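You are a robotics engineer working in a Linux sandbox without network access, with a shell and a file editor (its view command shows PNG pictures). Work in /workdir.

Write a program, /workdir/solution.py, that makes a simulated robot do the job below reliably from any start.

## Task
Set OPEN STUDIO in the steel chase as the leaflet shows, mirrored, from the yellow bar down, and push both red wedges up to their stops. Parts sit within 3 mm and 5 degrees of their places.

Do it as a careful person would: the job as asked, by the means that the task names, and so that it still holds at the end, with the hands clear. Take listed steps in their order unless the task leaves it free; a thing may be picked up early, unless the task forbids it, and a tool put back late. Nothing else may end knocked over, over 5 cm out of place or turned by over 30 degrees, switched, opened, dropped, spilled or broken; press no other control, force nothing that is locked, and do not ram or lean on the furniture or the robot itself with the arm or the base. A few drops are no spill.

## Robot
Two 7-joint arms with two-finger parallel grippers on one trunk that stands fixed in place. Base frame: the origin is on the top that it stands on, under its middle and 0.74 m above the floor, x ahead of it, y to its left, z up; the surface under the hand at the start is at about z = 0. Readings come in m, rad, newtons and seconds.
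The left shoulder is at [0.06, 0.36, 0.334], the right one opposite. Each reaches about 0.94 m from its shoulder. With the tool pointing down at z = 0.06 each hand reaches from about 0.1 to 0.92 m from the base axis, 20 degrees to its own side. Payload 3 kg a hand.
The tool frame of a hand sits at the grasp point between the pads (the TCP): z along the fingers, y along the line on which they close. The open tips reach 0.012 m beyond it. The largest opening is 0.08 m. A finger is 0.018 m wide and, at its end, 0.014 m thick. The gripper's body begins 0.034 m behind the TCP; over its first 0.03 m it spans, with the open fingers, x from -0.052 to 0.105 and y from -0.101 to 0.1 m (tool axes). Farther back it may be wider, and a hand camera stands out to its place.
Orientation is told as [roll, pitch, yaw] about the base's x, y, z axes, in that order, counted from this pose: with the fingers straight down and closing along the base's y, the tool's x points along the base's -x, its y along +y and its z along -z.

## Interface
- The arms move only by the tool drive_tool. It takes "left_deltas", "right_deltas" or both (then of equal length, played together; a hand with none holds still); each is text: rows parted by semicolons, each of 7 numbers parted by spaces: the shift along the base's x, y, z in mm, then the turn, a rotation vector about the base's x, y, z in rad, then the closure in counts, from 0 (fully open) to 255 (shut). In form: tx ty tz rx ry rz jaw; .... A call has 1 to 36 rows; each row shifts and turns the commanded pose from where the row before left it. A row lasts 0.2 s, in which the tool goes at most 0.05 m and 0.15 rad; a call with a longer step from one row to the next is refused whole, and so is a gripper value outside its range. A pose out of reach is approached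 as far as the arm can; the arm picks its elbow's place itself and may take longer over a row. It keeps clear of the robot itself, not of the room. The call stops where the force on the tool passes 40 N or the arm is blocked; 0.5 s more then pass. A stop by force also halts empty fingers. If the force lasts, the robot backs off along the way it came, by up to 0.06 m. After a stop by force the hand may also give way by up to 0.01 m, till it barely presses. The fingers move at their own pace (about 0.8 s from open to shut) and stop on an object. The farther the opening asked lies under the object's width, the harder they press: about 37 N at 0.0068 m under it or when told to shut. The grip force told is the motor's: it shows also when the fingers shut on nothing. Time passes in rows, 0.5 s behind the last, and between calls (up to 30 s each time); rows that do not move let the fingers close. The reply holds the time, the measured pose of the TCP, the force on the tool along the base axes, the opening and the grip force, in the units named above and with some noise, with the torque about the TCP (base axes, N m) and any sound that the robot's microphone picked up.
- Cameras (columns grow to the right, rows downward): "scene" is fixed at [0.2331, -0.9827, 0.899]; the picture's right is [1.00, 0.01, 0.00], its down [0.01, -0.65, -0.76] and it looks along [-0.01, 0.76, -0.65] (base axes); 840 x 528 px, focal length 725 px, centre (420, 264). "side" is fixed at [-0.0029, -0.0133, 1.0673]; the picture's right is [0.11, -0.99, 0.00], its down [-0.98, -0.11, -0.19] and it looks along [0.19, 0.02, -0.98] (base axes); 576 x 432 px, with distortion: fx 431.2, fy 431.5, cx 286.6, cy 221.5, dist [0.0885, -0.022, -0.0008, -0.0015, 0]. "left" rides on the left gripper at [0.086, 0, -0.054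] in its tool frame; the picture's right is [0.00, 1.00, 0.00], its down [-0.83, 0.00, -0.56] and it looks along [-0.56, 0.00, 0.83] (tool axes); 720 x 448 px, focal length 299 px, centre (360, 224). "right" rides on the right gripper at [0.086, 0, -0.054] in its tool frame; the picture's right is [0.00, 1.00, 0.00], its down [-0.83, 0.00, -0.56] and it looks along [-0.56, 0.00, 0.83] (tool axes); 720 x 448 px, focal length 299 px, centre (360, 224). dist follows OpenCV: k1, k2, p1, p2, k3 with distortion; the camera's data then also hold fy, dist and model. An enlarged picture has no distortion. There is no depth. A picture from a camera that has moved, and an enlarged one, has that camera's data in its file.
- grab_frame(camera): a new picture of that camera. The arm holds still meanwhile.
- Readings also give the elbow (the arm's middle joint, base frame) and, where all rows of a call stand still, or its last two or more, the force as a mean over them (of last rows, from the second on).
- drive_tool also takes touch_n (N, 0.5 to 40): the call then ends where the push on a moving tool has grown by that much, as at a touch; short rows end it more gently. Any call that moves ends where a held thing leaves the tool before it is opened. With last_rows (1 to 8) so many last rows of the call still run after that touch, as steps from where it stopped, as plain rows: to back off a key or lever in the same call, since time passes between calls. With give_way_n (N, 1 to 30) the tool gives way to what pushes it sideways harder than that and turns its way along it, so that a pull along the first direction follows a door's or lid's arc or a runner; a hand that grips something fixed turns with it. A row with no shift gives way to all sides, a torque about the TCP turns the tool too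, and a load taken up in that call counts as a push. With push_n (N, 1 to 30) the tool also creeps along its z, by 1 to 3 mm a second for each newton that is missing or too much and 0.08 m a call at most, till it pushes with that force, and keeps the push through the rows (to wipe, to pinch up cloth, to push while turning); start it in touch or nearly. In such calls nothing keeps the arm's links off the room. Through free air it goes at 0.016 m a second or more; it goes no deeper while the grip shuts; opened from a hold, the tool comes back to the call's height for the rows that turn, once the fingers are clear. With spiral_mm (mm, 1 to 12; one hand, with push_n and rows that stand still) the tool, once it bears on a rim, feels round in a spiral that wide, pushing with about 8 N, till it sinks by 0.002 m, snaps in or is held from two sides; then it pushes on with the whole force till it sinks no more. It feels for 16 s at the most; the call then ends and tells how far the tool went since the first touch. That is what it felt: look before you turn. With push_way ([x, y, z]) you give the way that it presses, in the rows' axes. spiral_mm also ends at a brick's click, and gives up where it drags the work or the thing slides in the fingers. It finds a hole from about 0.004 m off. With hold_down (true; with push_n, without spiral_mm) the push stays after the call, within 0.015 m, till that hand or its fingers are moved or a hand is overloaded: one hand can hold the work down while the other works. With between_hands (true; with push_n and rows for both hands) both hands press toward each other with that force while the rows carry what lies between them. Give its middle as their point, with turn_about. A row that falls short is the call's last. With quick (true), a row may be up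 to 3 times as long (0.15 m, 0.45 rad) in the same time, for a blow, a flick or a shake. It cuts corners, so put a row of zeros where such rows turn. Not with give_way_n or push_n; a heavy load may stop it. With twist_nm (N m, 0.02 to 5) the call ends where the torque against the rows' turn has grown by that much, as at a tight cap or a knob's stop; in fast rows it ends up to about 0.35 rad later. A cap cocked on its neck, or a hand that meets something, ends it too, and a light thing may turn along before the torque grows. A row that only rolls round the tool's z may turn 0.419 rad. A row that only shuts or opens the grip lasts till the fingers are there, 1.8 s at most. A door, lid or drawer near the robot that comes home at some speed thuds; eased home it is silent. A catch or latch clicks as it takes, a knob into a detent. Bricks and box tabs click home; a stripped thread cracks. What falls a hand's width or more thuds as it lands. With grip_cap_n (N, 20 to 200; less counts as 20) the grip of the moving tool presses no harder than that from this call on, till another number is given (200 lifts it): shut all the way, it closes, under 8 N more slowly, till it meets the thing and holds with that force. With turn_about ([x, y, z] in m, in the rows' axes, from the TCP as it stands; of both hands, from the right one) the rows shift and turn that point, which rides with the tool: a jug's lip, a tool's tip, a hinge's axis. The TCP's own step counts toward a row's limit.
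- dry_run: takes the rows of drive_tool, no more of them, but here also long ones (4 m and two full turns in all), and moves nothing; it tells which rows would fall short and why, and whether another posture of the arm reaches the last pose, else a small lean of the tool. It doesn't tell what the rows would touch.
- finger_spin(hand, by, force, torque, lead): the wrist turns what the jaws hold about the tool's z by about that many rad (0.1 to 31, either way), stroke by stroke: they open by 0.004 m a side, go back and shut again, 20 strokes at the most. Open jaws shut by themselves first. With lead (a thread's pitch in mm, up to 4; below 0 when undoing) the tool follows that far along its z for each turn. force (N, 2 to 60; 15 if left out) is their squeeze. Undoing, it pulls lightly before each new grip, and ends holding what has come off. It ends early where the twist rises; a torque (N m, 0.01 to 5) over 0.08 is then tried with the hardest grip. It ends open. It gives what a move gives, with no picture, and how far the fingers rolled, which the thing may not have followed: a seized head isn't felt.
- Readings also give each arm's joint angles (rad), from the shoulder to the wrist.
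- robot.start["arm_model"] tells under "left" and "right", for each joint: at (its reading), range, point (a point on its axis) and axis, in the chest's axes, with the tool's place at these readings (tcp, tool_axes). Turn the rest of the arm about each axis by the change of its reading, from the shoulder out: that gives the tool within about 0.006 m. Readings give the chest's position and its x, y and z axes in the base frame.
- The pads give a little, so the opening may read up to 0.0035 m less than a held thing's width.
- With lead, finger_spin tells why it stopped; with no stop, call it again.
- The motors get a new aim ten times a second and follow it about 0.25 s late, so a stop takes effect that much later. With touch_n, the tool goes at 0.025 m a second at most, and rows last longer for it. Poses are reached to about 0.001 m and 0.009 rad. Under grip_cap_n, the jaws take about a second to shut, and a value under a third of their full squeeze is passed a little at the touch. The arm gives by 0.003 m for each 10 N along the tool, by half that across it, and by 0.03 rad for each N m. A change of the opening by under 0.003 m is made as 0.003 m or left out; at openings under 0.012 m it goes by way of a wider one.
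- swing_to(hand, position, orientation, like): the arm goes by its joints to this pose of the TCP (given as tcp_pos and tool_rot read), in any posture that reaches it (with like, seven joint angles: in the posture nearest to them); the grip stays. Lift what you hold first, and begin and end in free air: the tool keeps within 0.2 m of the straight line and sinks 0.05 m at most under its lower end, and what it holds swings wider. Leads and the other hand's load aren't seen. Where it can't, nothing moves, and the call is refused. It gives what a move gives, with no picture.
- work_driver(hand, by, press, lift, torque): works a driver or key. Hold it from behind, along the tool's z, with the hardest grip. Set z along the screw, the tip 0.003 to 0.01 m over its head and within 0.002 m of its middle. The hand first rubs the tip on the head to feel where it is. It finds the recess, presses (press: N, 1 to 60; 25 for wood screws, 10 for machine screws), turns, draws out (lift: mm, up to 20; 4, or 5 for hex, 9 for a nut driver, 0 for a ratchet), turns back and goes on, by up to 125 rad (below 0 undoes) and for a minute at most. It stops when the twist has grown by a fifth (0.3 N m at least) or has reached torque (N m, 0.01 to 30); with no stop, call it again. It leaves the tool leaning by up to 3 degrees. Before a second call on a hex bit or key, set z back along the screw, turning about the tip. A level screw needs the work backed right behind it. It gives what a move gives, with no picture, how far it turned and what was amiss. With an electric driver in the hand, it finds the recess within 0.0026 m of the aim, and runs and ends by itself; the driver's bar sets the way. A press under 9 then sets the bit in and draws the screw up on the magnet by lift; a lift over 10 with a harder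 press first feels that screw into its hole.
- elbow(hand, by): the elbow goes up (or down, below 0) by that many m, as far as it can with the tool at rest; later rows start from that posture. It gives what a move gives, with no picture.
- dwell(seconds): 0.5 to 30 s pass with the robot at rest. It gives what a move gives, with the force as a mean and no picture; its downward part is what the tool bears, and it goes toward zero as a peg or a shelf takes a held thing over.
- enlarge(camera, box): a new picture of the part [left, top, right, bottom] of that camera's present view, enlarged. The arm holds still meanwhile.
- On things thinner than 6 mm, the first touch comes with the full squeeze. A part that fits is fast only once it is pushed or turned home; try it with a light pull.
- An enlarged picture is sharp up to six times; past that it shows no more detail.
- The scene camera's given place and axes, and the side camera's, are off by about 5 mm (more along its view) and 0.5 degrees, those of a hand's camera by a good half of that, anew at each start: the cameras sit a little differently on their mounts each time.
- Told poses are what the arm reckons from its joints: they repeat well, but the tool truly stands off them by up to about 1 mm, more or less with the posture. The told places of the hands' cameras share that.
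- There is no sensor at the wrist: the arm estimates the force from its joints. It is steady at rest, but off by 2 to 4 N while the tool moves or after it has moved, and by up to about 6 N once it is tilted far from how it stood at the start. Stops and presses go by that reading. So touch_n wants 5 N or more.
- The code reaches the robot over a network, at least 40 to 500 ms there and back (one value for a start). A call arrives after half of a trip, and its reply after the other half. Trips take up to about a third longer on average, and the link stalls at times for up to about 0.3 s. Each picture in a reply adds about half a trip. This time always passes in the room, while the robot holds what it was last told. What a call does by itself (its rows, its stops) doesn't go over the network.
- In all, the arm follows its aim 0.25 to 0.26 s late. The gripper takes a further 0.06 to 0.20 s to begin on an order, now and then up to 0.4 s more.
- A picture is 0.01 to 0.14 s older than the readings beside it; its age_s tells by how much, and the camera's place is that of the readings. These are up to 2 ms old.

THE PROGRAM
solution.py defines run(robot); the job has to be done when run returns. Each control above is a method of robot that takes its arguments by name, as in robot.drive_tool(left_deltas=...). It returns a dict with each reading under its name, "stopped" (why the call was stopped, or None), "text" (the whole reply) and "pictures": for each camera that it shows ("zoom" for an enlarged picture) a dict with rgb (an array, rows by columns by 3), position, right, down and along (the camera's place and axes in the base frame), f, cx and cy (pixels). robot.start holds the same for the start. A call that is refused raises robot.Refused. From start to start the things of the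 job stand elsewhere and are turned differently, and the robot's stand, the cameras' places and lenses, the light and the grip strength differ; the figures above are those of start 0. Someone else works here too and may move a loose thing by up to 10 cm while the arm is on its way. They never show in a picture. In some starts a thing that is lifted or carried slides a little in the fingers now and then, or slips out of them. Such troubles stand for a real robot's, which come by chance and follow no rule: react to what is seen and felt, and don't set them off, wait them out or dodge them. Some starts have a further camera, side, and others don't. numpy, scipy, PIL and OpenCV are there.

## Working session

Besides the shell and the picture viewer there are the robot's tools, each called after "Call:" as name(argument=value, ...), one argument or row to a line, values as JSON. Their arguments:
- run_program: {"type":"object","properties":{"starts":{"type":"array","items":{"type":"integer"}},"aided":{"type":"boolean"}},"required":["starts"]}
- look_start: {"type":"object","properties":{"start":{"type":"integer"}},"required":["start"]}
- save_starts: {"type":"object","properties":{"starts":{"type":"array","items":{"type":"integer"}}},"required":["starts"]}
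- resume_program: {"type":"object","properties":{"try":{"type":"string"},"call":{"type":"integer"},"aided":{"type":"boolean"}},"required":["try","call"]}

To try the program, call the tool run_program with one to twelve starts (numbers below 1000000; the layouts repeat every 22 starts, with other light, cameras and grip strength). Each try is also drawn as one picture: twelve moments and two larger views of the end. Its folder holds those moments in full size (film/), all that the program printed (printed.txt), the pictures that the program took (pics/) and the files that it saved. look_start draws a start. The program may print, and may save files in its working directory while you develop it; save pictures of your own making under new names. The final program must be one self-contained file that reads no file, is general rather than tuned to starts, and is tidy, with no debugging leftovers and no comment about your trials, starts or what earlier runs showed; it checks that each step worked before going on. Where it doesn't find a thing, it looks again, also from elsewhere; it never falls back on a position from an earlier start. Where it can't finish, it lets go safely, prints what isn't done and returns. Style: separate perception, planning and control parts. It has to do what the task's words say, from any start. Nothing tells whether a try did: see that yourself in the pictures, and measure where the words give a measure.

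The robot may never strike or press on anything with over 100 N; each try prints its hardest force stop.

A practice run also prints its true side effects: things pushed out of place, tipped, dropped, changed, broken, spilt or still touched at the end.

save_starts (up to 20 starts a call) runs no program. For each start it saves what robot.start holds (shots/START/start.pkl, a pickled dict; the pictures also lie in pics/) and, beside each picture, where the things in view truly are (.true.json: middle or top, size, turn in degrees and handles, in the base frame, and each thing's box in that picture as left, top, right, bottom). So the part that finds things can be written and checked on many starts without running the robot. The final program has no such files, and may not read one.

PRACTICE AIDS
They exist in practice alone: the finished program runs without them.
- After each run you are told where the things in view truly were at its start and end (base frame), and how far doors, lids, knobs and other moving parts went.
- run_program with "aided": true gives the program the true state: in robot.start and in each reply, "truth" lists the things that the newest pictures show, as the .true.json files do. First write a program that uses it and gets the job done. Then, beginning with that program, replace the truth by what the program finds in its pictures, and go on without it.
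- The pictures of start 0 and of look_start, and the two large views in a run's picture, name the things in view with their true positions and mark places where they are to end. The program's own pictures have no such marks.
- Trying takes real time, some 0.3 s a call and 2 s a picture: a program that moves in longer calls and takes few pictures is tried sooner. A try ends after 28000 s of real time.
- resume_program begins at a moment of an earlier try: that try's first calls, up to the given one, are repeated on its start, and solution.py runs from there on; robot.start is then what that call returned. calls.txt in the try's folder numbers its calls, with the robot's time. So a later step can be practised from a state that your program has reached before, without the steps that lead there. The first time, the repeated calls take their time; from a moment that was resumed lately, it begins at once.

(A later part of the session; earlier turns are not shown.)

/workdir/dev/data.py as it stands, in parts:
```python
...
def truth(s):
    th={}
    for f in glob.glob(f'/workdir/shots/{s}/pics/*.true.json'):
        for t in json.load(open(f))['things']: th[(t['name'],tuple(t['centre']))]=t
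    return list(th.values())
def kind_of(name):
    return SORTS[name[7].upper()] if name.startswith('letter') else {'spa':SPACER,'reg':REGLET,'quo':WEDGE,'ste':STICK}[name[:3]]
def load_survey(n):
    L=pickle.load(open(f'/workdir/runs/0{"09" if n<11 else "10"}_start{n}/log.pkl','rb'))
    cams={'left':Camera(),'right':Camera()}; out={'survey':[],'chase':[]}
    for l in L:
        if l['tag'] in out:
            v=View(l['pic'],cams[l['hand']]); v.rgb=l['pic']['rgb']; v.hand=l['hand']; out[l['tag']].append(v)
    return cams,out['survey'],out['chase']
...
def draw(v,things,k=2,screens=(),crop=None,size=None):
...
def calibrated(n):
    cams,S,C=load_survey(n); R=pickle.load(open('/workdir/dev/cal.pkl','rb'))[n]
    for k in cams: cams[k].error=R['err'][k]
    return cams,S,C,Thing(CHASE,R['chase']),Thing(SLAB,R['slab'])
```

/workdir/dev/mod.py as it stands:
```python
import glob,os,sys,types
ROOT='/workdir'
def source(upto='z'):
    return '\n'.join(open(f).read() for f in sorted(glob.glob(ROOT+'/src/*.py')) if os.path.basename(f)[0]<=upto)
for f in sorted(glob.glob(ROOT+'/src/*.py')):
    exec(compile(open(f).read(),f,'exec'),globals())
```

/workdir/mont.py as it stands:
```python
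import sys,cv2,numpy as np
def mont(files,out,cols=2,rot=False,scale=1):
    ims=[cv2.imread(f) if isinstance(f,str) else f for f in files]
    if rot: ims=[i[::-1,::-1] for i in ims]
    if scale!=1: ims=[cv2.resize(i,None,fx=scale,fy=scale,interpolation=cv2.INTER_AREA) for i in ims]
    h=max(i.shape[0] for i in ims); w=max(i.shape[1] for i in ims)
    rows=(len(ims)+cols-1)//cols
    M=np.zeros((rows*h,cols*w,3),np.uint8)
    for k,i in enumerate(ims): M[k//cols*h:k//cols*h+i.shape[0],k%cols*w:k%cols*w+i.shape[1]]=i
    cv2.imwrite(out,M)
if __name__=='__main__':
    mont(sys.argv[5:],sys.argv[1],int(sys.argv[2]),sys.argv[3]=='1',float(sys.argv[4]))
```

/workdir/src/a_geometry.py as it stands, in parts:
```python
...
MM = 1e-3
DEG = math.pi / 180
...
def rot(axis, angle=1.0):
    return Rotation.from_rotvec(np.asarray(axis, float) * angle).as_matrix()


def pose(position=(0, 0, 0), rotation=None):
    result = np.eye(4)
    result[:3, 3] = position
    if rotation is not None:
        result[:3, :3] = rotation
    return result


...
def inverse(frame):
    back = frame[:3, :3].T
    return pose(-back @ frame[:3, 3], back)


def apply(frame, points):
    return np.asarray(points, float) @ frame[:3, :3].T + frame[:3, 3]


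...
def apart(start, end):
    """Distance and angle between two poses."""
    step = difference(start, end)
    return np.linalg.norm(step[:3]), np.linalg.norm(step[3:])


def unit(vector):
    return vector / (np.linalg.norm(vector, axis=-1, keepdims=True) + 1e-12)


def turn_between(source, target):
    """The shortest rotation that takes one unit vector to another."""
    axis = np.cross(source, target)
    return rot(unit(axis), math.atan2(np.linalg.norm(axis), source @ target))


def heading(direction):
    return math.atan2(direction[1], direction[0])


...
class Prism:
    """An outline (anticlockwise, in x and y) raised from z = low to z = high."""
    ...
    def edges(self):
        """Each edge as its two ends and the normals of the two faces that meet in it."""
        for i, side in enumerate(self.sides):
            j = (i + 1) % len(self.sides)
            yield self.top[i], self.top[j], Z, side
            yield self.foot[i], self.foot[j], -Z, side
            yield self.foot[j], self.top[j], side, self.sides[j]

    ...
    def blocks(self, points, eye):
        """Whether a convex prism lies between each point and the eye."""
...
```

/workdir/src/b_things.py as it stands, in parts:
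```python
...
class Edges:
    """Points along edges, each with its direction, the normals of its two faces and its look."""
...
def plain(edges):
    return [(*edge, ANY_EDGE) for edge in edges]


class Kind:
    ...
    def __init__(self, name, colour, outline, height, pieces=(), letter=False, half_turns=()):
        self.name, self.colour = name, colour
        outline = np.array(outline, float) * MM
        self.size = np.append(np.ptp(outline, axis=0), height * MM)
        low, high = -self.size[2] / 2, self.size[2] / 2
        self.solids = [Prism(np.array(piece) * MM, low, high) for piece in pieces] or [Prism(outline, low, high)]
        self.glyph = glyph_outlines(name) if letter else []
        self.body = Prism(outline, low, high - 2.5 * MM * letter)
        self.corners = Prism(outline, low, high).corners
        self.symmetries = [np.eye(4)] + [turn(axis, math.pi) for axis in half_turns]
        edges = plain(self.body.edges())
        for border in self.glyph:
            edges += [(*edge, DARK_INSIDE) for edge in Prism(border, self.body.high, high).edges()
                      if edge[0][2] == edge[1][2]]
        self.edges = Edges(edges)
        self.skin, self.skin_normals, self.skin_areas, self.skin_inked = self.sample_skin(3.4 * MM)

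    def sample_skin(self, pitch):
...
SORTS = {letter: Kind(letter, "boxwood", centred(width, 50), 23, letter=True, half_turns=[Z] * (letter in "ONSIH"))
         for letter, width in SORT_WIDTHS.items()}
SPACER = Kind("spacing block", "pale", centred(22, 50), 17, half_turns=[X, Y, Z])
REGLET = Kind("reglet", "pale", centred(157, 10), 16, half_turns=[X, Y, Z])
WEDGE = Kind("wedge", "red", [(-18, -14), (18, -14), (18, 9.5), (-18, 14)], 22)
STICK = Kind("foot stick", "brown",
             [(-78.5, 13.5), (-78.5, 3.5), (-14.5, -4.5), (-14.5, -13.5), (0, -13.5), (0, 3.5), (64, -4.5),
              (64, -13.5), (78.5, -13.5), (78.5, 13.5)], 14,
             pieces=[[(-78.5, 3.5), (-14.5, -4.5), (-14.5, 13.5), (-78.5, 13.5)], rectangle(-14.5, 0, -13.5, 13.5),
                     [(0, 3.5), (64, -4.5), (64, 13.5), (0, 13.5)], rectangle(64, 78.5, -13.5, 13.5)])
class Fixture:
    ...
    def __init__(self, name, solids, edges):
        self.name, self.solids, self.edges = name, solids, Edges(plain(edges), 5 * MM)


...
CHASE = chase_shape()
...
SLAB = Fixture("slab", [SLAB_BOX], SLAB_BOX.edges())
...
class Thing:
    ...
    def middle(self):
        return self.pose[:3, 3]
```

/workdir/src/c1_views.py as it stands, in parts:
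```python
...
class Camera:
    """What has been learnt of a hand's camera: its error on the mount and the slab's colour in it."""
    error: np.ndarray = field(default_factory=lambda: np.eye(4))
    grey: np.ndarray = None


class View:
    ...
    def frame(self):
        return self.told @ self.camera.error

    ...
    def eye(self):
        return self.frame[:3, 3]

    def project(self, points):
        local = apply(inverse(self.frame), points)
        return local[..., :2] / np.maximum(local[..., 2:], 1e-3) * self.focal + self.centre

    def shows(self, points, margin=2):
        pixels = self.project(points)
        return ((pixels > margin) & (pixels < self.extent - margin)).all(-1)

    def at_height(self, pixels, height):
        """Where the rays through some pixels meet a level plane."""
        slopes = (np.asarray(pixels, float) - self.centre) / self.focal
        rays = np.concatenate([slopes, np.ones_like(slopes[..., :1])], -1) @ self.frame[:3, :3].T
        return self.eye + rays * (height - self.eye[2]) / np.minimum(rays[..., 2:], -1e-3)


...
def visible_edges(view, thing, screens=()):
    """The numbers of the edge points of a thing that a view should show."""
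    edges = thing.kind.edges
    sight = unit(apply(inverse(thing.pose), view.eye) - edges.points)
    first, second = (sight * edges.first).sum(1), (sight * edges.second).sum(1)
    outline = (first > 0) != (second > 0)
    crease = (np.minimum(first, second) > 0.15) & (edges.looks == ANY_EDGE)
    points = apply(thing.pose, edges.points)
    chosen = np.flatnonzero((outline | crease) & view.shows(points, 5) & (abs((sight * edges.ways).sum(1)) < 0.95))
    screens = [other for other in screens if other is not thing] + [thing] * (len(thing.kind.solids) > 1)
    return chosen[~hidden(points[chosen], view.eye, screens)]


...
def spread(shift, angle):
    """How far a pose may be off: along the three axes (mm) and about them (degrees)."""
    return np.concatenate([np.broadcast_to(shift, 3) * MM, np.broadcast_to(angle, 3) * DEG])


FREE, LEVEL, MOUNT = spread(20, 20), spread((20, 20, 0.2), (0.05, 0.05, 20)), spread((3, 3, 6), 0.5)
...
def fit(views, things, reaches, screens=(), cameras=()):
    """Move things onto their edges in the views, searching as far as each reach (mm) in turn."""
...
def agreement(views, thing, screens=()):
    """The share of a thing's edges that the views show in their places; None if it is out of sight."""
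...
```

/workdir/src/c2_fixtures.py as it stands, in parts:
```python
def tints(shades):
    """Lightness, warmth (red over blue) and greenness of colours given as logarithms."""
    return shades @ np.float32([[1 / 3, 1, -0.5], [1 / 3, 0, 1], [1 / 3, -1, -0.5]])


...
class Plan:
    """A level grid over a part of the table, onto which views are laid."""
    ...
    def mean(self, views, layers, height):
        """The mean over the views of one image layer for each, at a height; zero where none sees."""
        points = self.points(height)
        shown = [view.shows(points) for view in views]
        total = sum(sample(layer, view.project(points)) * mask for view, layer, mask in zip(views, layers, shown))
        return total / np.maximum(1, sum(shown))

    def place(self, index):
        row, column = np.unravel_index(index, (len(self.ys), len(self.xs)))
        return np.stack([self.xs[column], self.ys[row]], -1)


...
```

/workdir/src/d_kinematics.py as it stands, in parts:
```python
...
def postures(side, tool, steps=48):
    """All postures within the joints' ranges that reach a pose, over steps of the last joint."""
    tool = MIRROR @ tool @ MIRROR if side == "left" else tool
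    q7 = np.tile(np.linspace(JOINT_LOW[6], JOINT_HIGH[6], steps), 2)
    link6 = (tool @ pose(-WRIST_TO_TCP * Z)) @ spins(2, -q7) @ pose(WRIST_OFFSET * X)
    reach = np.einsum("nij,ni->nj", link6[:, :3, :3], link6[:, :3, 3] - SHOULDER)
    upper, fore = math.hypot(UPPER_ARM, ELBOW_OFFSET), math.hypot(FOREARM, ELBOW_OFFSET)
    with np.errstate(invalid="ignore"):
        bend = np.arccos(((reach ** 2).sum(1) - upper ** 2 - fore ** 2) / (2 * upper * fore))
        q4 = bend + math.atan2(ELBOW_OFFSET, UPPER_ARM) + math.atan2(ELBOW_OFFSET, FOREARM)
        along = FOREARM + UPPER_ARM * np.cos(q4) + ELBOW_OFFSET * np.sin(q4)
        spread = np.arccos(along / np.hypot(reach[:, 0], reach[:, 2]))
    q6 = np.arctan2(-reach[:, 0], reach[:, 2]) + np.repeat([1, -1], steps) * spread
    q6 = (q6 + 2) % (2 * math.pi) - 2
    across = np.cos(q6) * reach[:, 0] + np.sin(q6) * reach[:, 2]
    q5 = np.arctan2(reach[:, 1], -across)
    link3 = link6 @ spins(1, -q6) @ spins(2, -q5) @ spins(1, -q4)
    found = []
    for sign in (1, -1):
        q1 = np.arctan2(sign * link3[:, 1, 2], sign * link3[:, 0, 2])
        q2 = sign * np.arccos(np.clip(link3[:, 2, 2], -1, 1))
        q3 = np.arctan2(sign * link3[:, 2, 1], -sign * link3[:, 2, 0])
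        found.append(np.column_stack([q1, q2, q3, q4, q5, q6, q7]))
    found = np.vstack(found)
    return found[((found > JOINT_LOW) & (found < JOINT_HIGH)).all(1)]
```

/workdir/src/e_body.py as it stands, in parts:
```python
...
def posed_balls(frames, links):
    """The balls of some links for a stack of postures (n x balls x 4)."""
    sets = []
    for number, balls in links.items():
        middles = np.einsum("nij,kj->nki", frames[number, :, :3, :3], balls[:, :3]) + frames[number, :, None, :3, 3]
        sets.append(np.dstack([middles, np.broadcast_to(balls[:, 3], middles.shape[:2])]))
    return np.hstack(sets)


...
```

View /workdir/pics/a.png

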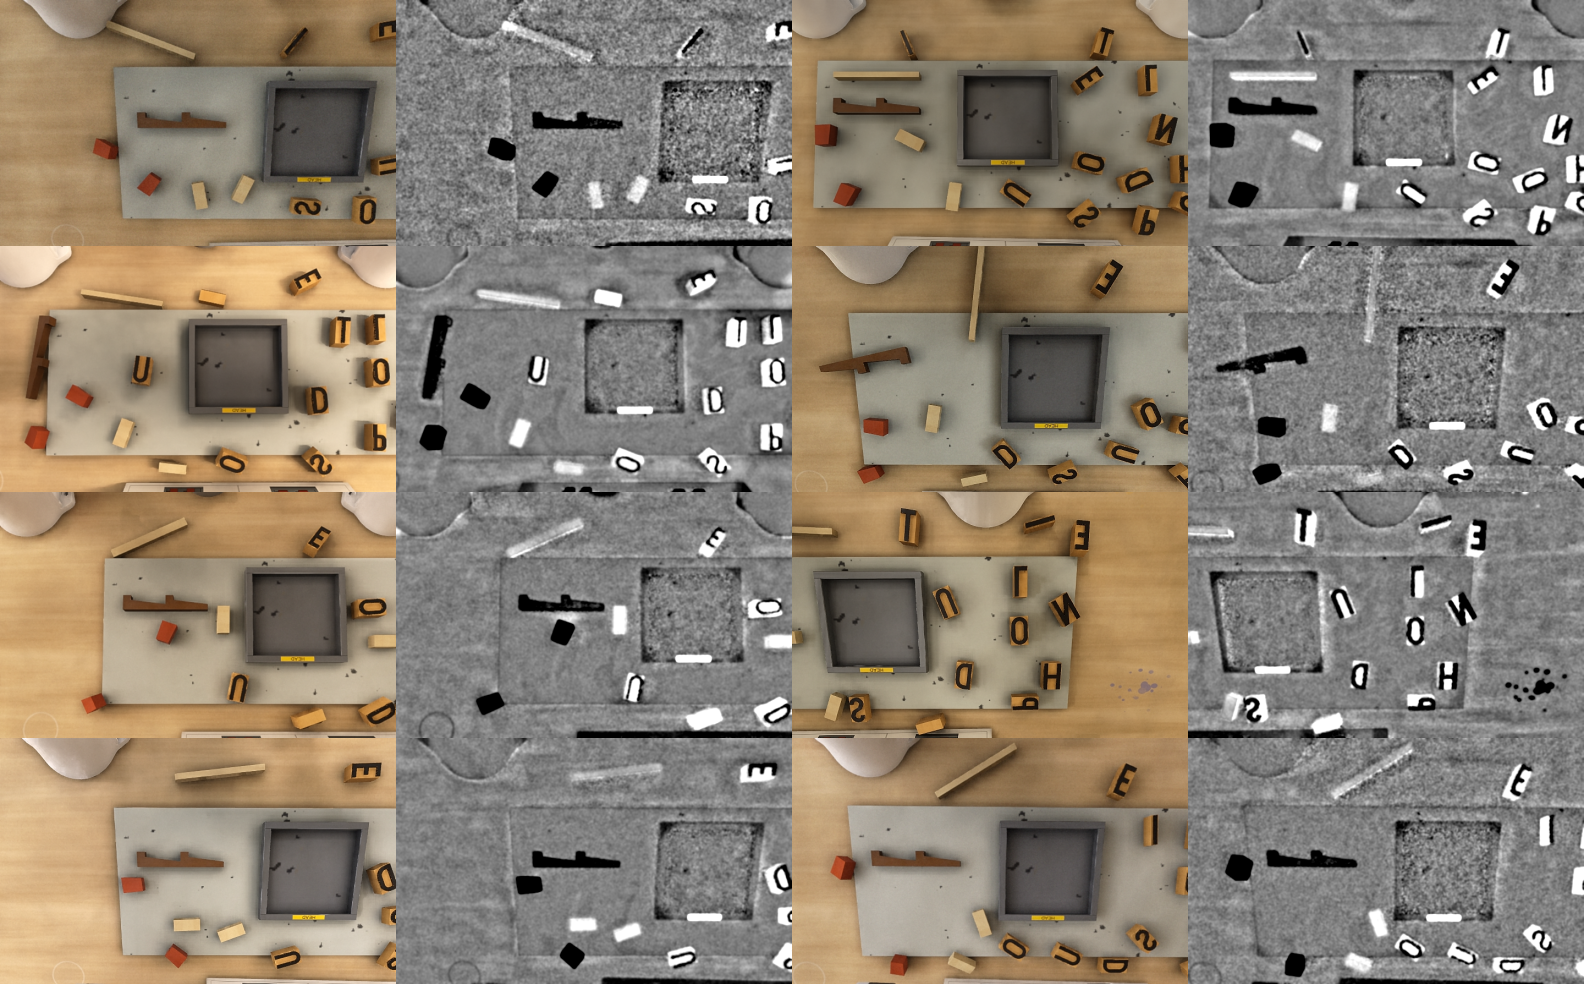

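```bash
cd /workdir; cat > src/c3_parts.py <<'E'
def silhouette(view, things, margin=0):
    """The pixels of a view that some things cover."""
    mask = np.zeros(view.shades.shape[:2], np.uint8)
    for thing in things:
        for solid in thing.kind.solids:
            corners = apply(thing.pose, solid.corners)
            depths = (corners - view.eye) @ view.frame[:3, 2]
            if depths.min() < 10 * MM:
                pairs = np.array(list(itertools.product(corners, repeat=2)))
                corners = np.linspace(pairs[:, 0], pairs[:, 1], 40).reshape(-1, 3)
                corners = corners[(corners - view.eye) @ view.frame[:3, 2] > 10 * MM]
            if len(corners):
                cv2.fillConvexPoly(mask, cv2.convexHull(np.int32(np.round(view.project(corners)))), 1)
    return cv2.dilate(mask, np.ones((2 * margin + 1,) * 2, np.uint8)) > 0


def ramp(*terms):
    return np.clip(np.minimum.reduce(terms), -1, 1).astype(np.float32)


def colour_evidence(view, slab, chase):
    """For each colour of the parts, how much each pixel speaks for it (1) or against it (-1)."""
    colours, camera = tints(view.shades), view.camera
    on_slab, on_chase = silhouette(view, [slab]), silhouette(view, [chase], 3)
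    rows, columns = np.indices(on_slab.shape)
    ground = view.at_height(np.dstack([columns, rows]), 0)[..., :2]
    on_bench = ((ground > BENCH_LOW) & (ground < BENCH_HIGH)).all(2)
    bare_table = on_bench & ~silhouette(view, [slab], 3) & (ground[..., 0] < 0.5)
    bare_slab = on_slab & ~on_chase & (colours[..., 1] < np.percentile(colours[..., 1], 3) + 0.3)
    if bare_slab.mean() > 0.05 or camera.grey is None:
        camera.grey = np.median(colours[bare_slab], 0)
    if bare_table.mean() > 0.25 and bare_slab.mean() > 0.05 or camera.table is None:
        camera.table = np.median(colours[bare_table], 0) - camera.grey
    light, warm, green = cv2.split((colours - camera.grey) * np.float32([1, 1, 1]))
    warm, green = warm * 0.39 / camera.table[1], green * 0.39 / camera.table[1]

    def over_table(layer):
        """A layer, less what the bare table shows nearby."""
        filled = np.where(bare_table, layer, np.median(layer[bare_table]) if bare_table.any() else 0)
        return layer - cv2.resize(ndimage.median_filter(filled[::8, ::8], 11), layer.shape[::-1])

    paleness = (over_table(cv2.GaussianBlur(green - 0.06 * warm, (0, 0), 1.5))
                + 0.05 * np.clip(over_table(light), 0, 0.3) - 0.012) / 0.008
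    pale = np.where(on_slab, np.minimum((warm - 0.2) / 0.07, (green - 0.02) / 0.015), paleness)
    evidence = dict(boxwood=ramp((warm - 0.58) / 0.08, (green - 0.035) / 0.025),
                    ink=ramp((-0.95 - light) / 0.2, (green + 0.12) / 0.03),
                    red=ramp((-0.1 - green) / 0.04, (warm - 0.3) / 0.1),
                    brown=ramp((warm - 0.45) / 0.1, (0.03 - green) / 0.02, (green + 0.1) / 0.03, (-0.45 - light) / 0.15),
                    pale=ramp(pale, (0.64 - warm) / 0.06, (warm - 0.15) / 0.07))
    evidence["sort"] = np.maximum.reduce([evidence["boxwood"], ramp(evidence["ink"], (warm - 0.05) / 0.1),
                                          ramp((-0.75 - light) / 0.15, (warm - 0.45) / 0.1, (green + 0.1) / 0.03)])
    return evidence


class Terrain:
    """The heights of the table and of some things on it."""

    def __init__(self, things):
        self.plan = Plan(BENCH_LOW, BENCH_HIGH, MM)
        self.heights = np.zeros((len(self.plan.ys), len(self.plan.xs)), np.float32)
        solids = [apply(thing.pose, solid.corners) for thing in things for solid in thing.kind.solids]
        for corners in sorted(solids, key=lambda corners: corners[:, 2].max()):
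            outline = cv2.convexHull(np.int32(np.round((corners[:, :2] - BENCH_LOW) / MM)))
            cv2.fillConvexPoly(self.heights, outline, float(corners[:, 2].max()))

    def under(self, points):
        cells = np.float32((points[..., :2] - BENCH_LOW) / MM)
        return cv2.remap(self.heights, cells, None, cv2.INTER_NEAREST, borderMode=cv2.BORDER_REPLICATE)

    def lower(self, kind, poses):
        """A stack of poses, each let down until the part touches the terrain."""
        points = np.einsum("nij,kj->nki", poses[:, :3, :3], kind.frame_points, optimize=True) + poses[:, None, :3, 3]
        poses = poses.copy()
        poses[:, 2, 3] += (self.under(points) - points[..., 2]).max(1)
        return poses


def stacked(positions, rotations):
    poses = np.tile(np.eye(4), (len(positions), 1, 1))
    poses[:, :3, :3], poses[:, :3, 3] = rotations, positions
    return poses


def lean(poses):
    """The angle by which parts stand off their nearest face."""
    return np.arccos(np.minimum(1, abs(poses[..., 2, :3]).max(-1)))


ROLLS = [rot(Y, quarter * math.pi / 2) for quarter in range(4)]
FACES = ROLLS + [rot(X, math.pi / 2), rot(X, -math.pi / 2)]


class Search:
    """Finds parts in some views by matching their shapes to the colours there."""

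    def __init__(self, views, slab, chase, known):
        self.views, self.fixtures, self.random = views, [slab, chase], np.random.default_rng(0)
        self.evidence = [colour_evidence(view, slab, chase) for view in views]
        self.terrain, self.known = Terrain(self.fixtures), []
        for thing in known:
            self.explain(thing)

    def explain(self, thing):
        """From now on, the pixels that a thing covers speak for no other."""
        self.known.append(thing)
        for view, evidence in zip(self.views, self.evidence):
            mask = silhouette(view, [thing], 1)
            for layer in evidence.values():
                layer[mask] = np.minimum(layer[mask], -0.1)

    def cover(self, kind, poses, lettered=False, stride=1):
        """For each pose: the area that the part would show in the views, weighed by the evidence there."""
        skin, inked = kind.skin[::stride], kind.skin_inked[::stride]
        homogeneous, total, shown = np.float32([*skin.T, np.ones(len(skin))]), 0, 0
        for view, evidence in zip(self.views, self.evidence):
            if not view.shows(poses[0, :3, 3], -20):
                continue
            local = np.float32(inverse(view.frame) @ poses)[:, :3]
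            points = local @ homogeneous
            pixels = np.dstack([points[:, axis] / points[:, 2] * view.focal + view.centre[axis] for axis in (0, 1)])
            facing = np.einsum("nij,ni->nj", local[..., :3], -unit(local[..., 3])) @ np.float32(kind.skin_normals[::stride].T)
            areas = np.maximum(facing, 0) * np.float32(kind.skin_areas[::stride] * stride)

            def read(name):
                return cv2.remap(evidence[name], np.float32(pixels), None, cv2.INTER_LINEAR)

            if kind.glyph and lettered:
                votes = (read("sort") + np.where(inked, 1, -1) * read("ink")) / 2
                votes = np.minimum(votes, read("sort"))
            else:
                votes = read("sort" if kind.glyph else kind.colour)
            total, shown = total + (areas * votes).sum(1), shown + 1
        return total / max(shown, 1) * (1 - 0.1 * lean(poses)) + np.zeros(len(poses))

    def evolve(self, kind, poses, rounds, brood, lettered=False):
        """Improve a stack of poses by random trials, each line on its own."""
        def scores(trials):
            return self.cover(kind, trials, lettered, 1 if lettered else 3)

        best = scores(poses)
        for size in rounds:
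            count = len(poses) * brood
            steps = self.random.normal(size=(count, 5)) * (self.random.random((count, 5)) < 0.6) * size * MM
            trials = np.repeat(poses, brood, 0)
            trials[:, :2, 3] += steps[:, :2]
            spins = steps[:, 2:] / (kind.size.max() / 2) * (1.5, 1.5, 1)
            trials[:, :3, :3] = Rotation.from_rotvec(spins).as_matrix() @ trials[:, :3, :3]
            trials = self.terrain.lower(kind, trials)
            tried = scores(trials).reshape(-1, brood)
            better = tried.max(1) > best
            poses[better] = trials[np.arange(len(poses)) * brood + tried.argmax(1)][better]
            best = np.maximum(best, tried.max(1))
        order = np.argsort(-best)
        return poses[order], best[order]

    def rough_poses(self, kind, seed):
        """The best poses of a shape that lies over a seed point, and their scores."""
        count = 1500
        faces = [face for face in FACES if abs(face[2]) @ kind.size < 60 * MM]
        spins = Rotation.from_rotvec(self.random.uniform(0, 2 * math.pi, (count, 1)) * Z).as_matrix()
        rotations = spins @ np.array(faces)[self.random.integers(len(faces), size=count)]
        offsets = self.random.uniform(-0.5, 0.5, (count, 3)) * (kind.size - 0.5 * np.median(kind.size))
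        positions = np.append(seed, 0) + np.einsum("nij,nj->ni", rotations, offsets) + self.random.normal(size=(count, 3)) * 2 * MM
        poses = self.terrain.lower(kind, stacked(positions, rotations))
        poses = poses[np.argsort(-self.cover(kind, poses, stride=3))[:16]]
        poses, _ = self.evolve(kind, poses, (5, 4, 3, 3), 20)
        return self.evolve(kind, poses[:6], (3, 2, 1.5, 1, 0.7), 30)

    def polish(self, thing):
        """Fit a part to its edges, and lay it level where it nearly lies so."""
        screens = [self.fixtures[1], *[other for other in self.known if math.dist(other.middle, thing.middle) < 0.12]]
        fit(self.views, {thing: spread((3, 3, 1.5), 5)}, (2.5, 2, 1.5, 1), screens)
        level = thing.pose.copy()
        up = level[:3, :3] @ np.round(level[2, :3])
        level[:3, :3] = turn_between(unit(up), Z) @ level[:3, :3]
        level = self.terrain.lower(thing.kind, level[None])[0]
        if lean(thing.pose) < 4 * DEG and abs(level[2, 3] - thing.middle[2]) < 2.5 * MM:
            thing.pose = level
            fit(self.views, {thing: LEVEL}, (1.5, 1, 0.7), screens)
        area = self.cover(thing.kind, thing.pose[None], lettered=True)[0]
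        return area, agreement(self.views, thing, screens) or 0

    def readings(self, kinds, rough):
        """What may lie at a rough pose, likeliest first: a merit, the share of edges seen and the thing."""
        axis = np.argmax(kinds[0].size)
        turns = [rot(np.eye(3)[axis], quarter * math.pi / 2) @ end for quarter in range(4) for end in (np.eye(3), rot(Z, math.pi))]
        trials = []
        for kind in kinds:
            distinct = []
            for turned in turns:
                if not any(np.allclose(turned, other @ symmetry[:3, :3]) for other in distinct for symmetry in kind.symmetries):
                    distinct.append(turned)
            poses = self.terrain.lower(kind, np.array([rough @ pose(rotation=turned) for turned in distinct]))
            trials += [(score, Thing(kind, found)) for found, score in zip(*self.evolve(kind, poses, (1.5, 1), 8, True))]
        trials.sort(key=lambda trial: -trial[0])
        readings = []
        for _, thing in trials[:8]:
            thing.pose = self.evolve(thing.kind, thing.pose[None], (1.5, 1, 0.7), 30, True)[0][0]
            area, share = self.polish(thing)
            readings.append((area, share, thing))
        return readings

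    def identify(self, colour, seed):
        """All readings of the part of some colour that lies over a seed point, likeliest first."""
        roughs = [(*self.rough_poses(group[0], seed), group) for group in FAMILIES[colour]]
        most = max(scores[0] for _, scores, _ in roughs)
        if most < 100 * MM ** 2:
            return []
        readings = [reading for poses, scores, group in roughs if scores[0] > 0.75 * most
                    for reading in self.readings(group, poses[0])]
        return sorted([(area / most + share, share, thing) for area, share, thing in readings], key=lambda r: -r[0])

    def discover(self):
        """The parts in the views that aren't known yet."""
        plan, found = Plan(BENCH_LOW, (0.53, BENCH_HIGH[1]), 2 * MM), []
        for colour in FAMILIES:
            tried = np.zeros((len(plan.ys), len(plan.xs)), np.uint8)
            for _ in range(40):
                layers = [np.maximum(evidence[colour], 0) for evidence in self.evidence]
                peaks = cv2.GaussianBlur(np.float32(plan.mean(self.views, layers, 0.02)), (0, 0), 3) * (1 - tried)
                if peaks.max() < 0.22:
                    break
                seed = plan.place(peaks.argmax())
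                cv2.circle(tried, np.unravel_index(peaks.argmax(), peaks.shape)[::-1], 8, 1, -1)
                readings = self.identify(colour, seed)
                if readings and readings[0][1] > 0.4:
                    thing = readings[0][2]
                    thing.readings = readings
                    found.append(thing)
                    self.explain(thing)
        return found


FAMILIES = dict(red=[[WEDGE]], boxwood=[[SORTS[letter] for letter in "SOPENTUDHL"], [SORTS["I"]]],
                brown=[[STICK]], pale=[[SPACER], [REGLET]])
E
python3 - <<'E'
s=open('/workdir/src/b_things.py').read()
s=s.replace("""        self.edges = Edges(edges)
""","""        self.edges = Edges(edges)
        self.frame_points = np.vstack([self.corners, Edges(plain(Prism(outline, low, high).edges()), 7 * MM).points])
""")
open('/workdir/src/b_things.py','w').write(s)
s=open('/workdir/src/c1_views.py').read()
s=s.replace("""    grey: np.ndarray = None
""","""    grey: np.ndarray = None
    table: np.ndarray = None
""")
open('/workdir/src/c1_views.py','w').write(s)
E
cat > dev/t_detect.py <<'E'
import sys; sys.path.insert(0,'/workdir/dev')
from data import *
cv2.setNumThreads(1)
def same(a,b): return a.kind is b.kind and min(apart(a.pose@s,b.pose)[1] for s in a.kind.symmetries)<0.4
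def compare(n,found):
    msgs=[]; left=list(found)
    for t in truth(n):
        k=kind_of(t['name']); f=min(left,key=lambda f:math.dist(f.middle,t['centre']),default=None)
        if f is None or math.dist(f.middle,t['centre'])>0.015: msgs.append(f"MISS {k.name} {t['centre']} t{t['tilt']}"); continue
        left.remove(f); tilt=np.arccos(np.clip(f.pose[2,2],-1,1))/DEG
        if len(k.symmetries)==4: tilt=min(tilt,180-tilt)
        m=180 if len(k.symmetries)>1 else 360; dy=(heading(f.pose[:,0])/DEG-t['yaw']+m/2)%m-m/2
        e=math.dist(f.middle,t['centre'])*1000
        r=getattr(f,'readings',None); mar=r[0][0]-next((x[0] for x in r if not same(x[2],f)),0) if r else 9
        if f.kind is not k or e>3.5 or abs(tilt-t['tilt'])>5 or (t['tilt']<60 and abs(dy)>5): msgs.append(f"BAD {k.name}->{f.kind.name} e{e:.1f} t{t['tilt']}/{tilt:.0f} dy{dy:.0f} m{mar:.2f} s{r[0][1]:.2f}")
    msgs+=[f"+{f.kind.name}"+('' if f.kind.name in 'HL' else f" {f.middle*1000} s{f.readings[0][1]:.2f} m{f.readings[0][0]:.2f}") for f in left]
    return msgs
def one(n):
    cams,S,C,ch,slab=calibrated(n); t0=time.time()
    found=Search(S,slab,ch,[]).discover()
    pickle.dump([(f.kind.name,f.pose) for f in found],open(f'/workdir/dev/found{n}.pkl','wb'))
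    if len(sys.argv)==2: mont([draw(v,found,2) for v in (S[2],S[3])],'/workdir/pics/a.png',1)
    return f"{n} {time.time()-t0:.0f}s minshare {min(f.readings[0][1] for f in found):.2f} "+'; '.join(compare(n,found))
if __name__=='__main__':
    import multiprocessing as mp
    with mp.Pool(2) as p:
        for r in p.imap(one,[int(a) for a in sys.argv[1:]] or range(22)): print(r,flush=True)
E
OMP_NUM_THREADS=1 python3 dev/t_detect.py 18
```

```text
18 19s minshare 0.41 BAD S->U e2.2 t90/90 dy-81 m0.17 s0.58; BAD T->L e1.4 t90/89 dy26 m0.01 s0.77; +H; +L; +I [373.46 161.39  43.35] s0.47 m0.97; +I [ 163.67 -136.06   13.89] s0.41 m0.43
```

View /workdir/pics/a.png

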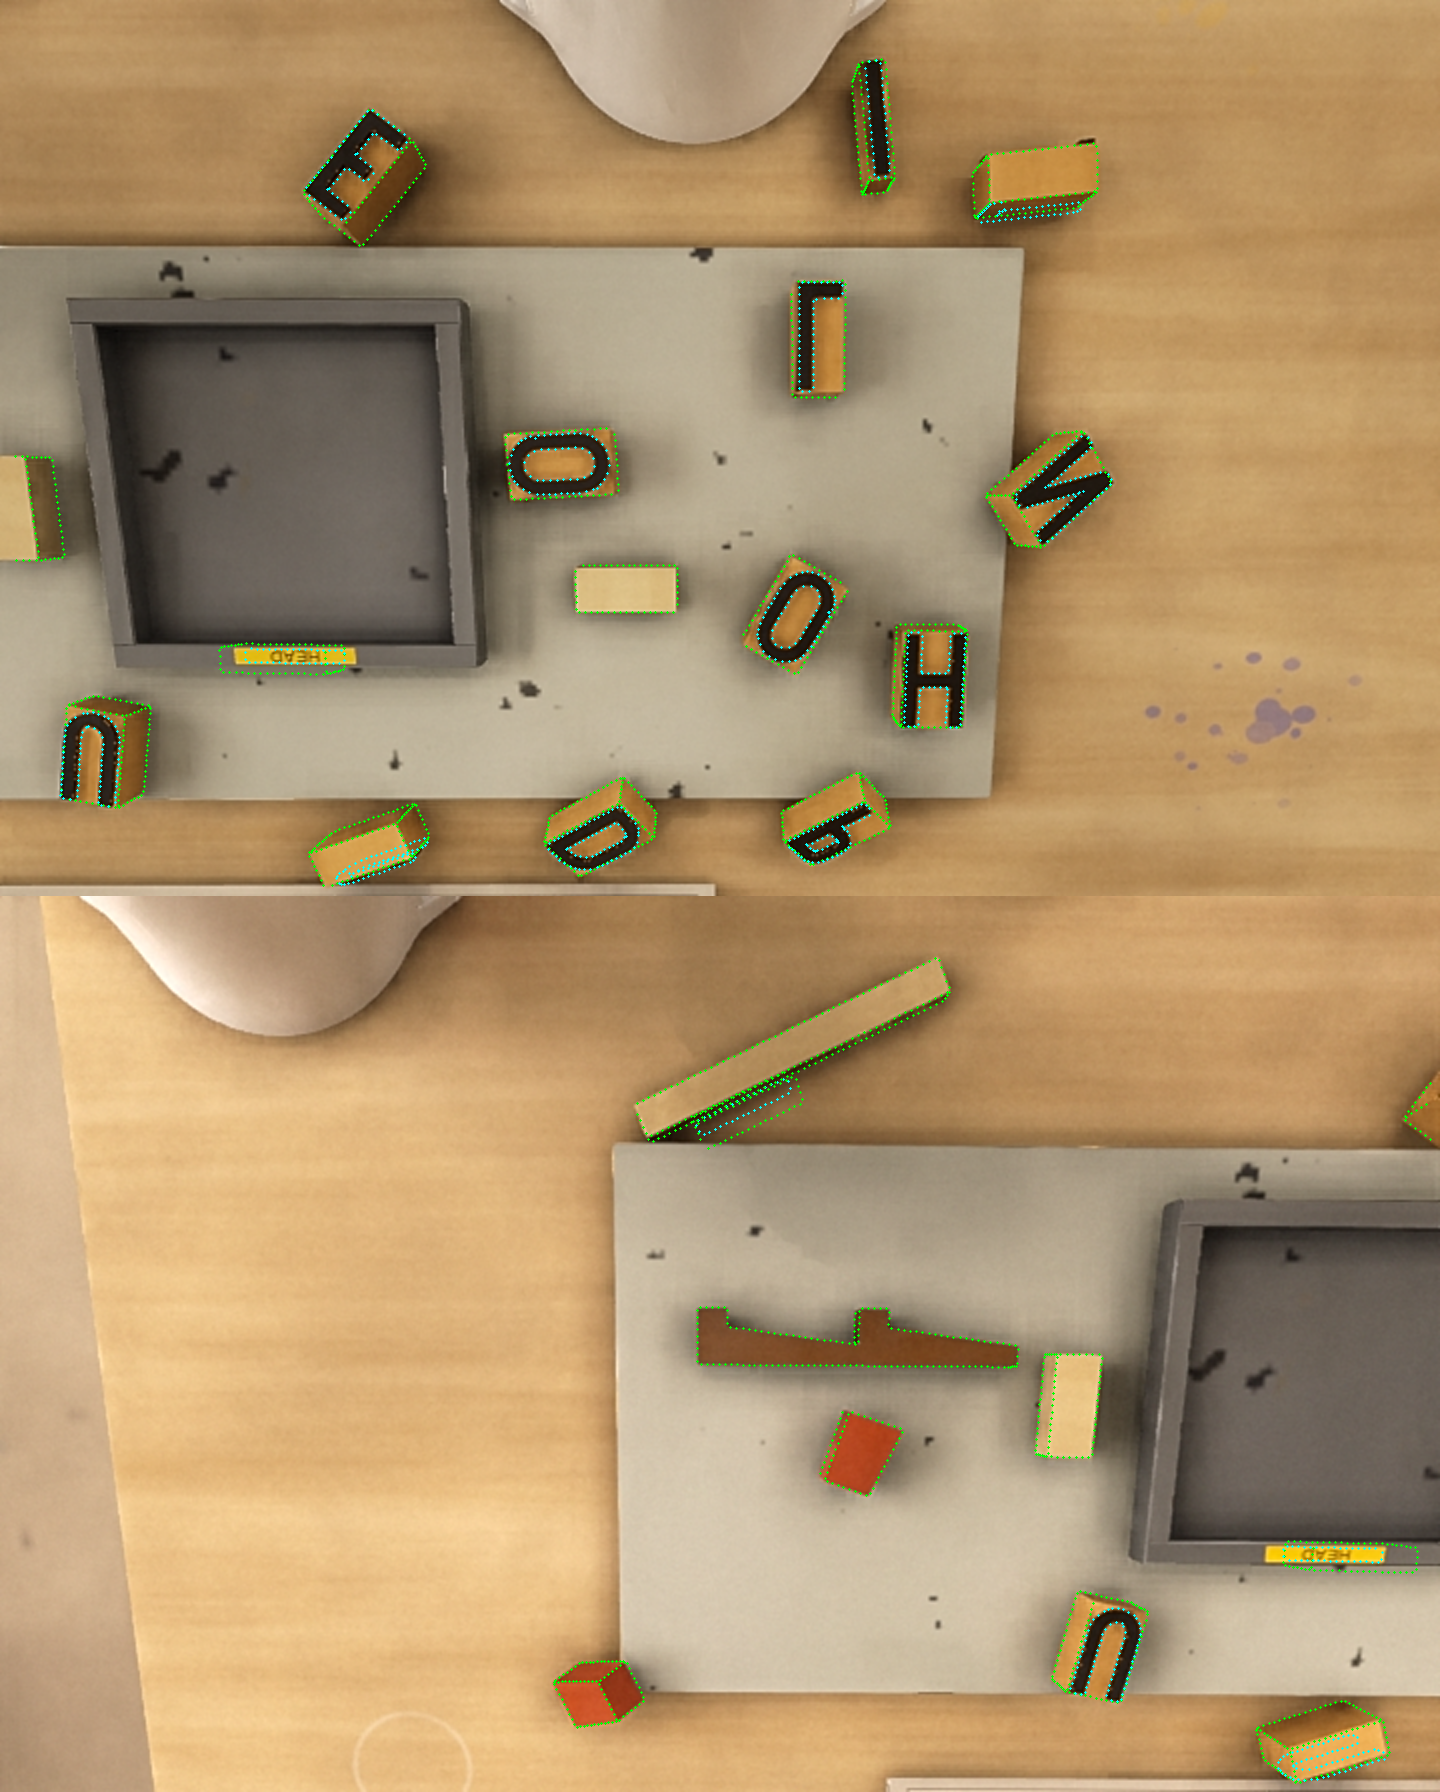

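```bash
cd /workdir; python3 - <<'E'
s=open('src/c1_views.py').read()
s=s.replace("""    screens = [other for other in screens if other is not thing] + [thing] * (len(thing.kind.solids) > 1)
""","""    for solid in thing.kind.self_screens:
        chosen = chosen[~solid.blocks(edges.points[chosen], viewpoint)]
    screens = [other for other in screens if other is not thing]
""")
s=s.replace("""    edges = thing.kind.edges
    sight = unit(apply(inverse(thing.pose), view.eye) - edges.points)
""","""    edges, viewpoint = thing.kind.edges, apply(inverse(thing.pose), view.eye)
    sight = unit(viewpoint - edges.points)
""")
open('src/c1_views.py','w').write(s)
s=open('src/b_things.py').read()
s=s.replace("""        self.corners = Prism(outline, low, high).corners
""","""        self.corners = Prism(outline, low, high).corners
        self.self_screens = self.solids if pieces else [self.body] * letter
""")
s=s.replace("""        self.name, self.solids, self.edges = name, solids, Edges(plain(edges), 5 * MM)
""","""        self.name, self.edges = name, Edges(plain(edges), 5 * MM)
        self.solids = self.self_screens = solids
""")
open('src/b_things.py','w').write(s)
s=open('src/c3_parts.py').read()
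s=s.replace("boxwood=ramp((warm - 0.58) / 0.08, (green - 0.035) / 0.025),","boxwood=ramp((warm - 0.58) / 0.08, (green - 0.035) / 0.025, (0.2 - green) / 0.03),")
s=s.replace("""            total, shown = total + (areas * votes).sum(1), shown + 1
        return total / max(shown, 1) * (1 - 0.1 * lean(poses)) + np.zeros(len(poses))
""","""            total, whole, shown = total + (areas * votes).sum(1), whole + (areas * (votes != 0)).sum(1), shown + 1
        return total / (whole + 1e-9 if share else max(shown, 1)) * (1 - 0.1 * lean(poses))
""").replace("homogeneous, total, shown = np.float32([*skin.T, np.ones(len(skin))]), 0, 0","homogeneous, total, whole, shown = np.float32([*skin.T, np.ones(len(skin))]), 0, 0, 0").replace("lettered=False, stride=1):","lettered=False, stride=1, share=False):")
s=s.replace("if readings and readings[0][1] > 0.4:","if readings: readings[0][2].fill = self.cover(readings[0][2].kind, readings[0][2].pose[None], share=True)[0]\n                if readings and readings[0][1] > 0.4 and readings[0][2].fill > 0.15:")
open('src/c3_parts.py','w').write(s)
s=open('dev/t_detect.py').read()
s=s.replace("m{f.readings[0][0]:.2f}\")","f{f.fill:.2f}\")").replace('''minshare {min(f.readings[0][1] for f in found):.2f} "''','''min s{min(f.readings[0][1] for f in found):.2f} f{min(f.fill for f in found):.2f} "''')
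open('dev/t_detect.py','w').write(s)
E
OMP_NUM_THREADS=1 python3 dev/t_detect.py
```

```text
0 13s min s0.56 f0.36 BAD E->L e0.6 t0/0 dy-0 m0.01 s0.82; BAD T->E e1.3 t90/91 dy-147 m0.00 s0.81; BAD U->L e3.6 t0/69 dy3 m0.01 s0.61; BAD wedge->wedge e4.7 t21/9 dy0 m0.06 s0.74; +wedge [540.59 200.73  24.13] s0.69 f0.37; +wedge [540.8   -1.94  24.23] s0.56 f0.41; +wedge [543.04 -34.54  22.62] s0.56 f0.49; +L; +H
1 18s min s0.63 f0.18 +H; +L; +I [528.08 227.18  26.06] s0.83 f0.18; +I [535.4  271.68  26.86] s0.63 f0.20
2 13s min s0.62 f0.63 +H; +L
3 15s min s0.51 f0.57 BAD P->T e1.6 t90/90 dy-81 m0.00 s0.80; BAD wedge->wedge e2.2 t0/180 dy-6 m0.13 s0.76; +I [226.09 120.35  20.18] s0.51 f0.82; +H
4 18s min s0.64 f0.61 BAD O->U e2.2 t25/159 dy-1 m0.07 s0.64; +L; +H
5 11s min s0.60 f0.47 BAD E->L e1.4 t0/0 dy-1 m0.00 s0.74; BAD U->L e1.8 t0/16 dy-2 m0.03 s0.60; +L; +H
6 19s min s0.69 f0.39 +L; +H
7 16s min s0.66 f0.51 BAD P->P e2.3 t90/173 dy-113 m0.08 s0.71; +H; +L
8 17s min s0.64 f0.41 BAD N->O e1.5 t90/90 dy-75 m0.05 s0.81; +wedge [540.53  50.82  22.69] s0.78 f0.41; +H; +L
9 18s min s0.65 f0.64 BAD spacing block->spacing block e3.9 t90/86 dy-18 m0.16 s0.65; BAD I->I e1.9 t90/101 dy-38 m0.08 s0.78; +H; +L
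10 10s min s0.51 f0.21 BAD D->D e1.1 t0/11 dy-0 m0.05 s0.63; +I [224.2  224.29  24.07] s0.64 f0.83; +H; +I [ 153.24 -200.81   16.79] s0.51 f0.21
11 12s min s0.65 f0.62 BAD U->S e1.3 t90/90 dy-165 m0.00 s0.80; +H; +L
12 17s min s0.70 f0.42 BAD reglet->reglet e4.2 t0/0 dy-0 m0.55 s0.85; +H; +L
13 13s min s0.64 f0.41 +L; +H
14 9s min s0.63 f0.64 +L; +H
15 13s min s0.67 f0.57 BAD I->I e1.2 t78/83 dy-16 m0.22 s0.79; +L; +H
16 15s min s0.69 f0.65 BAD U->N e2.1 t90/89 dy-178 m0.00 s0.76; +L; +H
17 10s min s0.67 f0.50 BAD P->E e3.1 t90/90 dy-11 m0.01 s0.67; +L; +H
18 18s min s0.48 f0.30 BAD S->U e2.2 t90/90 dy-88 m0.22 s0.75; +H; +L; +I [ 163.11 -134.68   14.75] s0.48 f0.30
19 13s min s0.59 f0.31 +wedge [ 541.47 -154.88   21.35] s0.59 f0.31; +wedge [543.05  46.67  17.71] s0.92 f0.40; +L; +H
20 18s min s0.69 f0.55 +H; +L
21 20s min s0.70 f0.38 +wedge [538.39 277.    24.12] s0.80 f0.38; +H; +L
```

```bash
cd /workdir
cat > /tmp/t5.py <<'E'
import sys; sys.path.insert(0,'/workdir/dev')
from data import *
out=[]
for n,k in ((0,4),(5,4),(10,2),(4,4)):
    cams,S,C,ch,slab=calibrated(n); 
    ev=[colour_evidence(v,slab,ch) for v in S]; v=S[k]; e=ev[k]
    f=lambda x:cv2.cvtColor(np.uint8((x+1)*127),cv2.COLOR_GRAY2BGR)
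    out+=[v.rgb[...,::-1],f(e['sort']),f(e['ink'])]
    print(n,cams['left'].grey,cams['left'].table,cams['right'].table)
mont(out,'/workdir/pics/a.png',3,scale=0.72)
E
python3 /tmp/t5.py
```

```text
0 [4.86 0.18 0.03] [-0.13  0.4   0.03] [0.04 0.32 0.02]
5 [4.95 0.07 0.06] [-0.06  0.4   0.04] [0.05 0.38 0.04]
10 [5.02 0.11 0.02] [-0.11  0.41  0.04] [-0.01  0.33  0.03]
4 [5.04 0.18 0.02] [-0.11  0.38  0.03] [0.   0.34 0.04]
```

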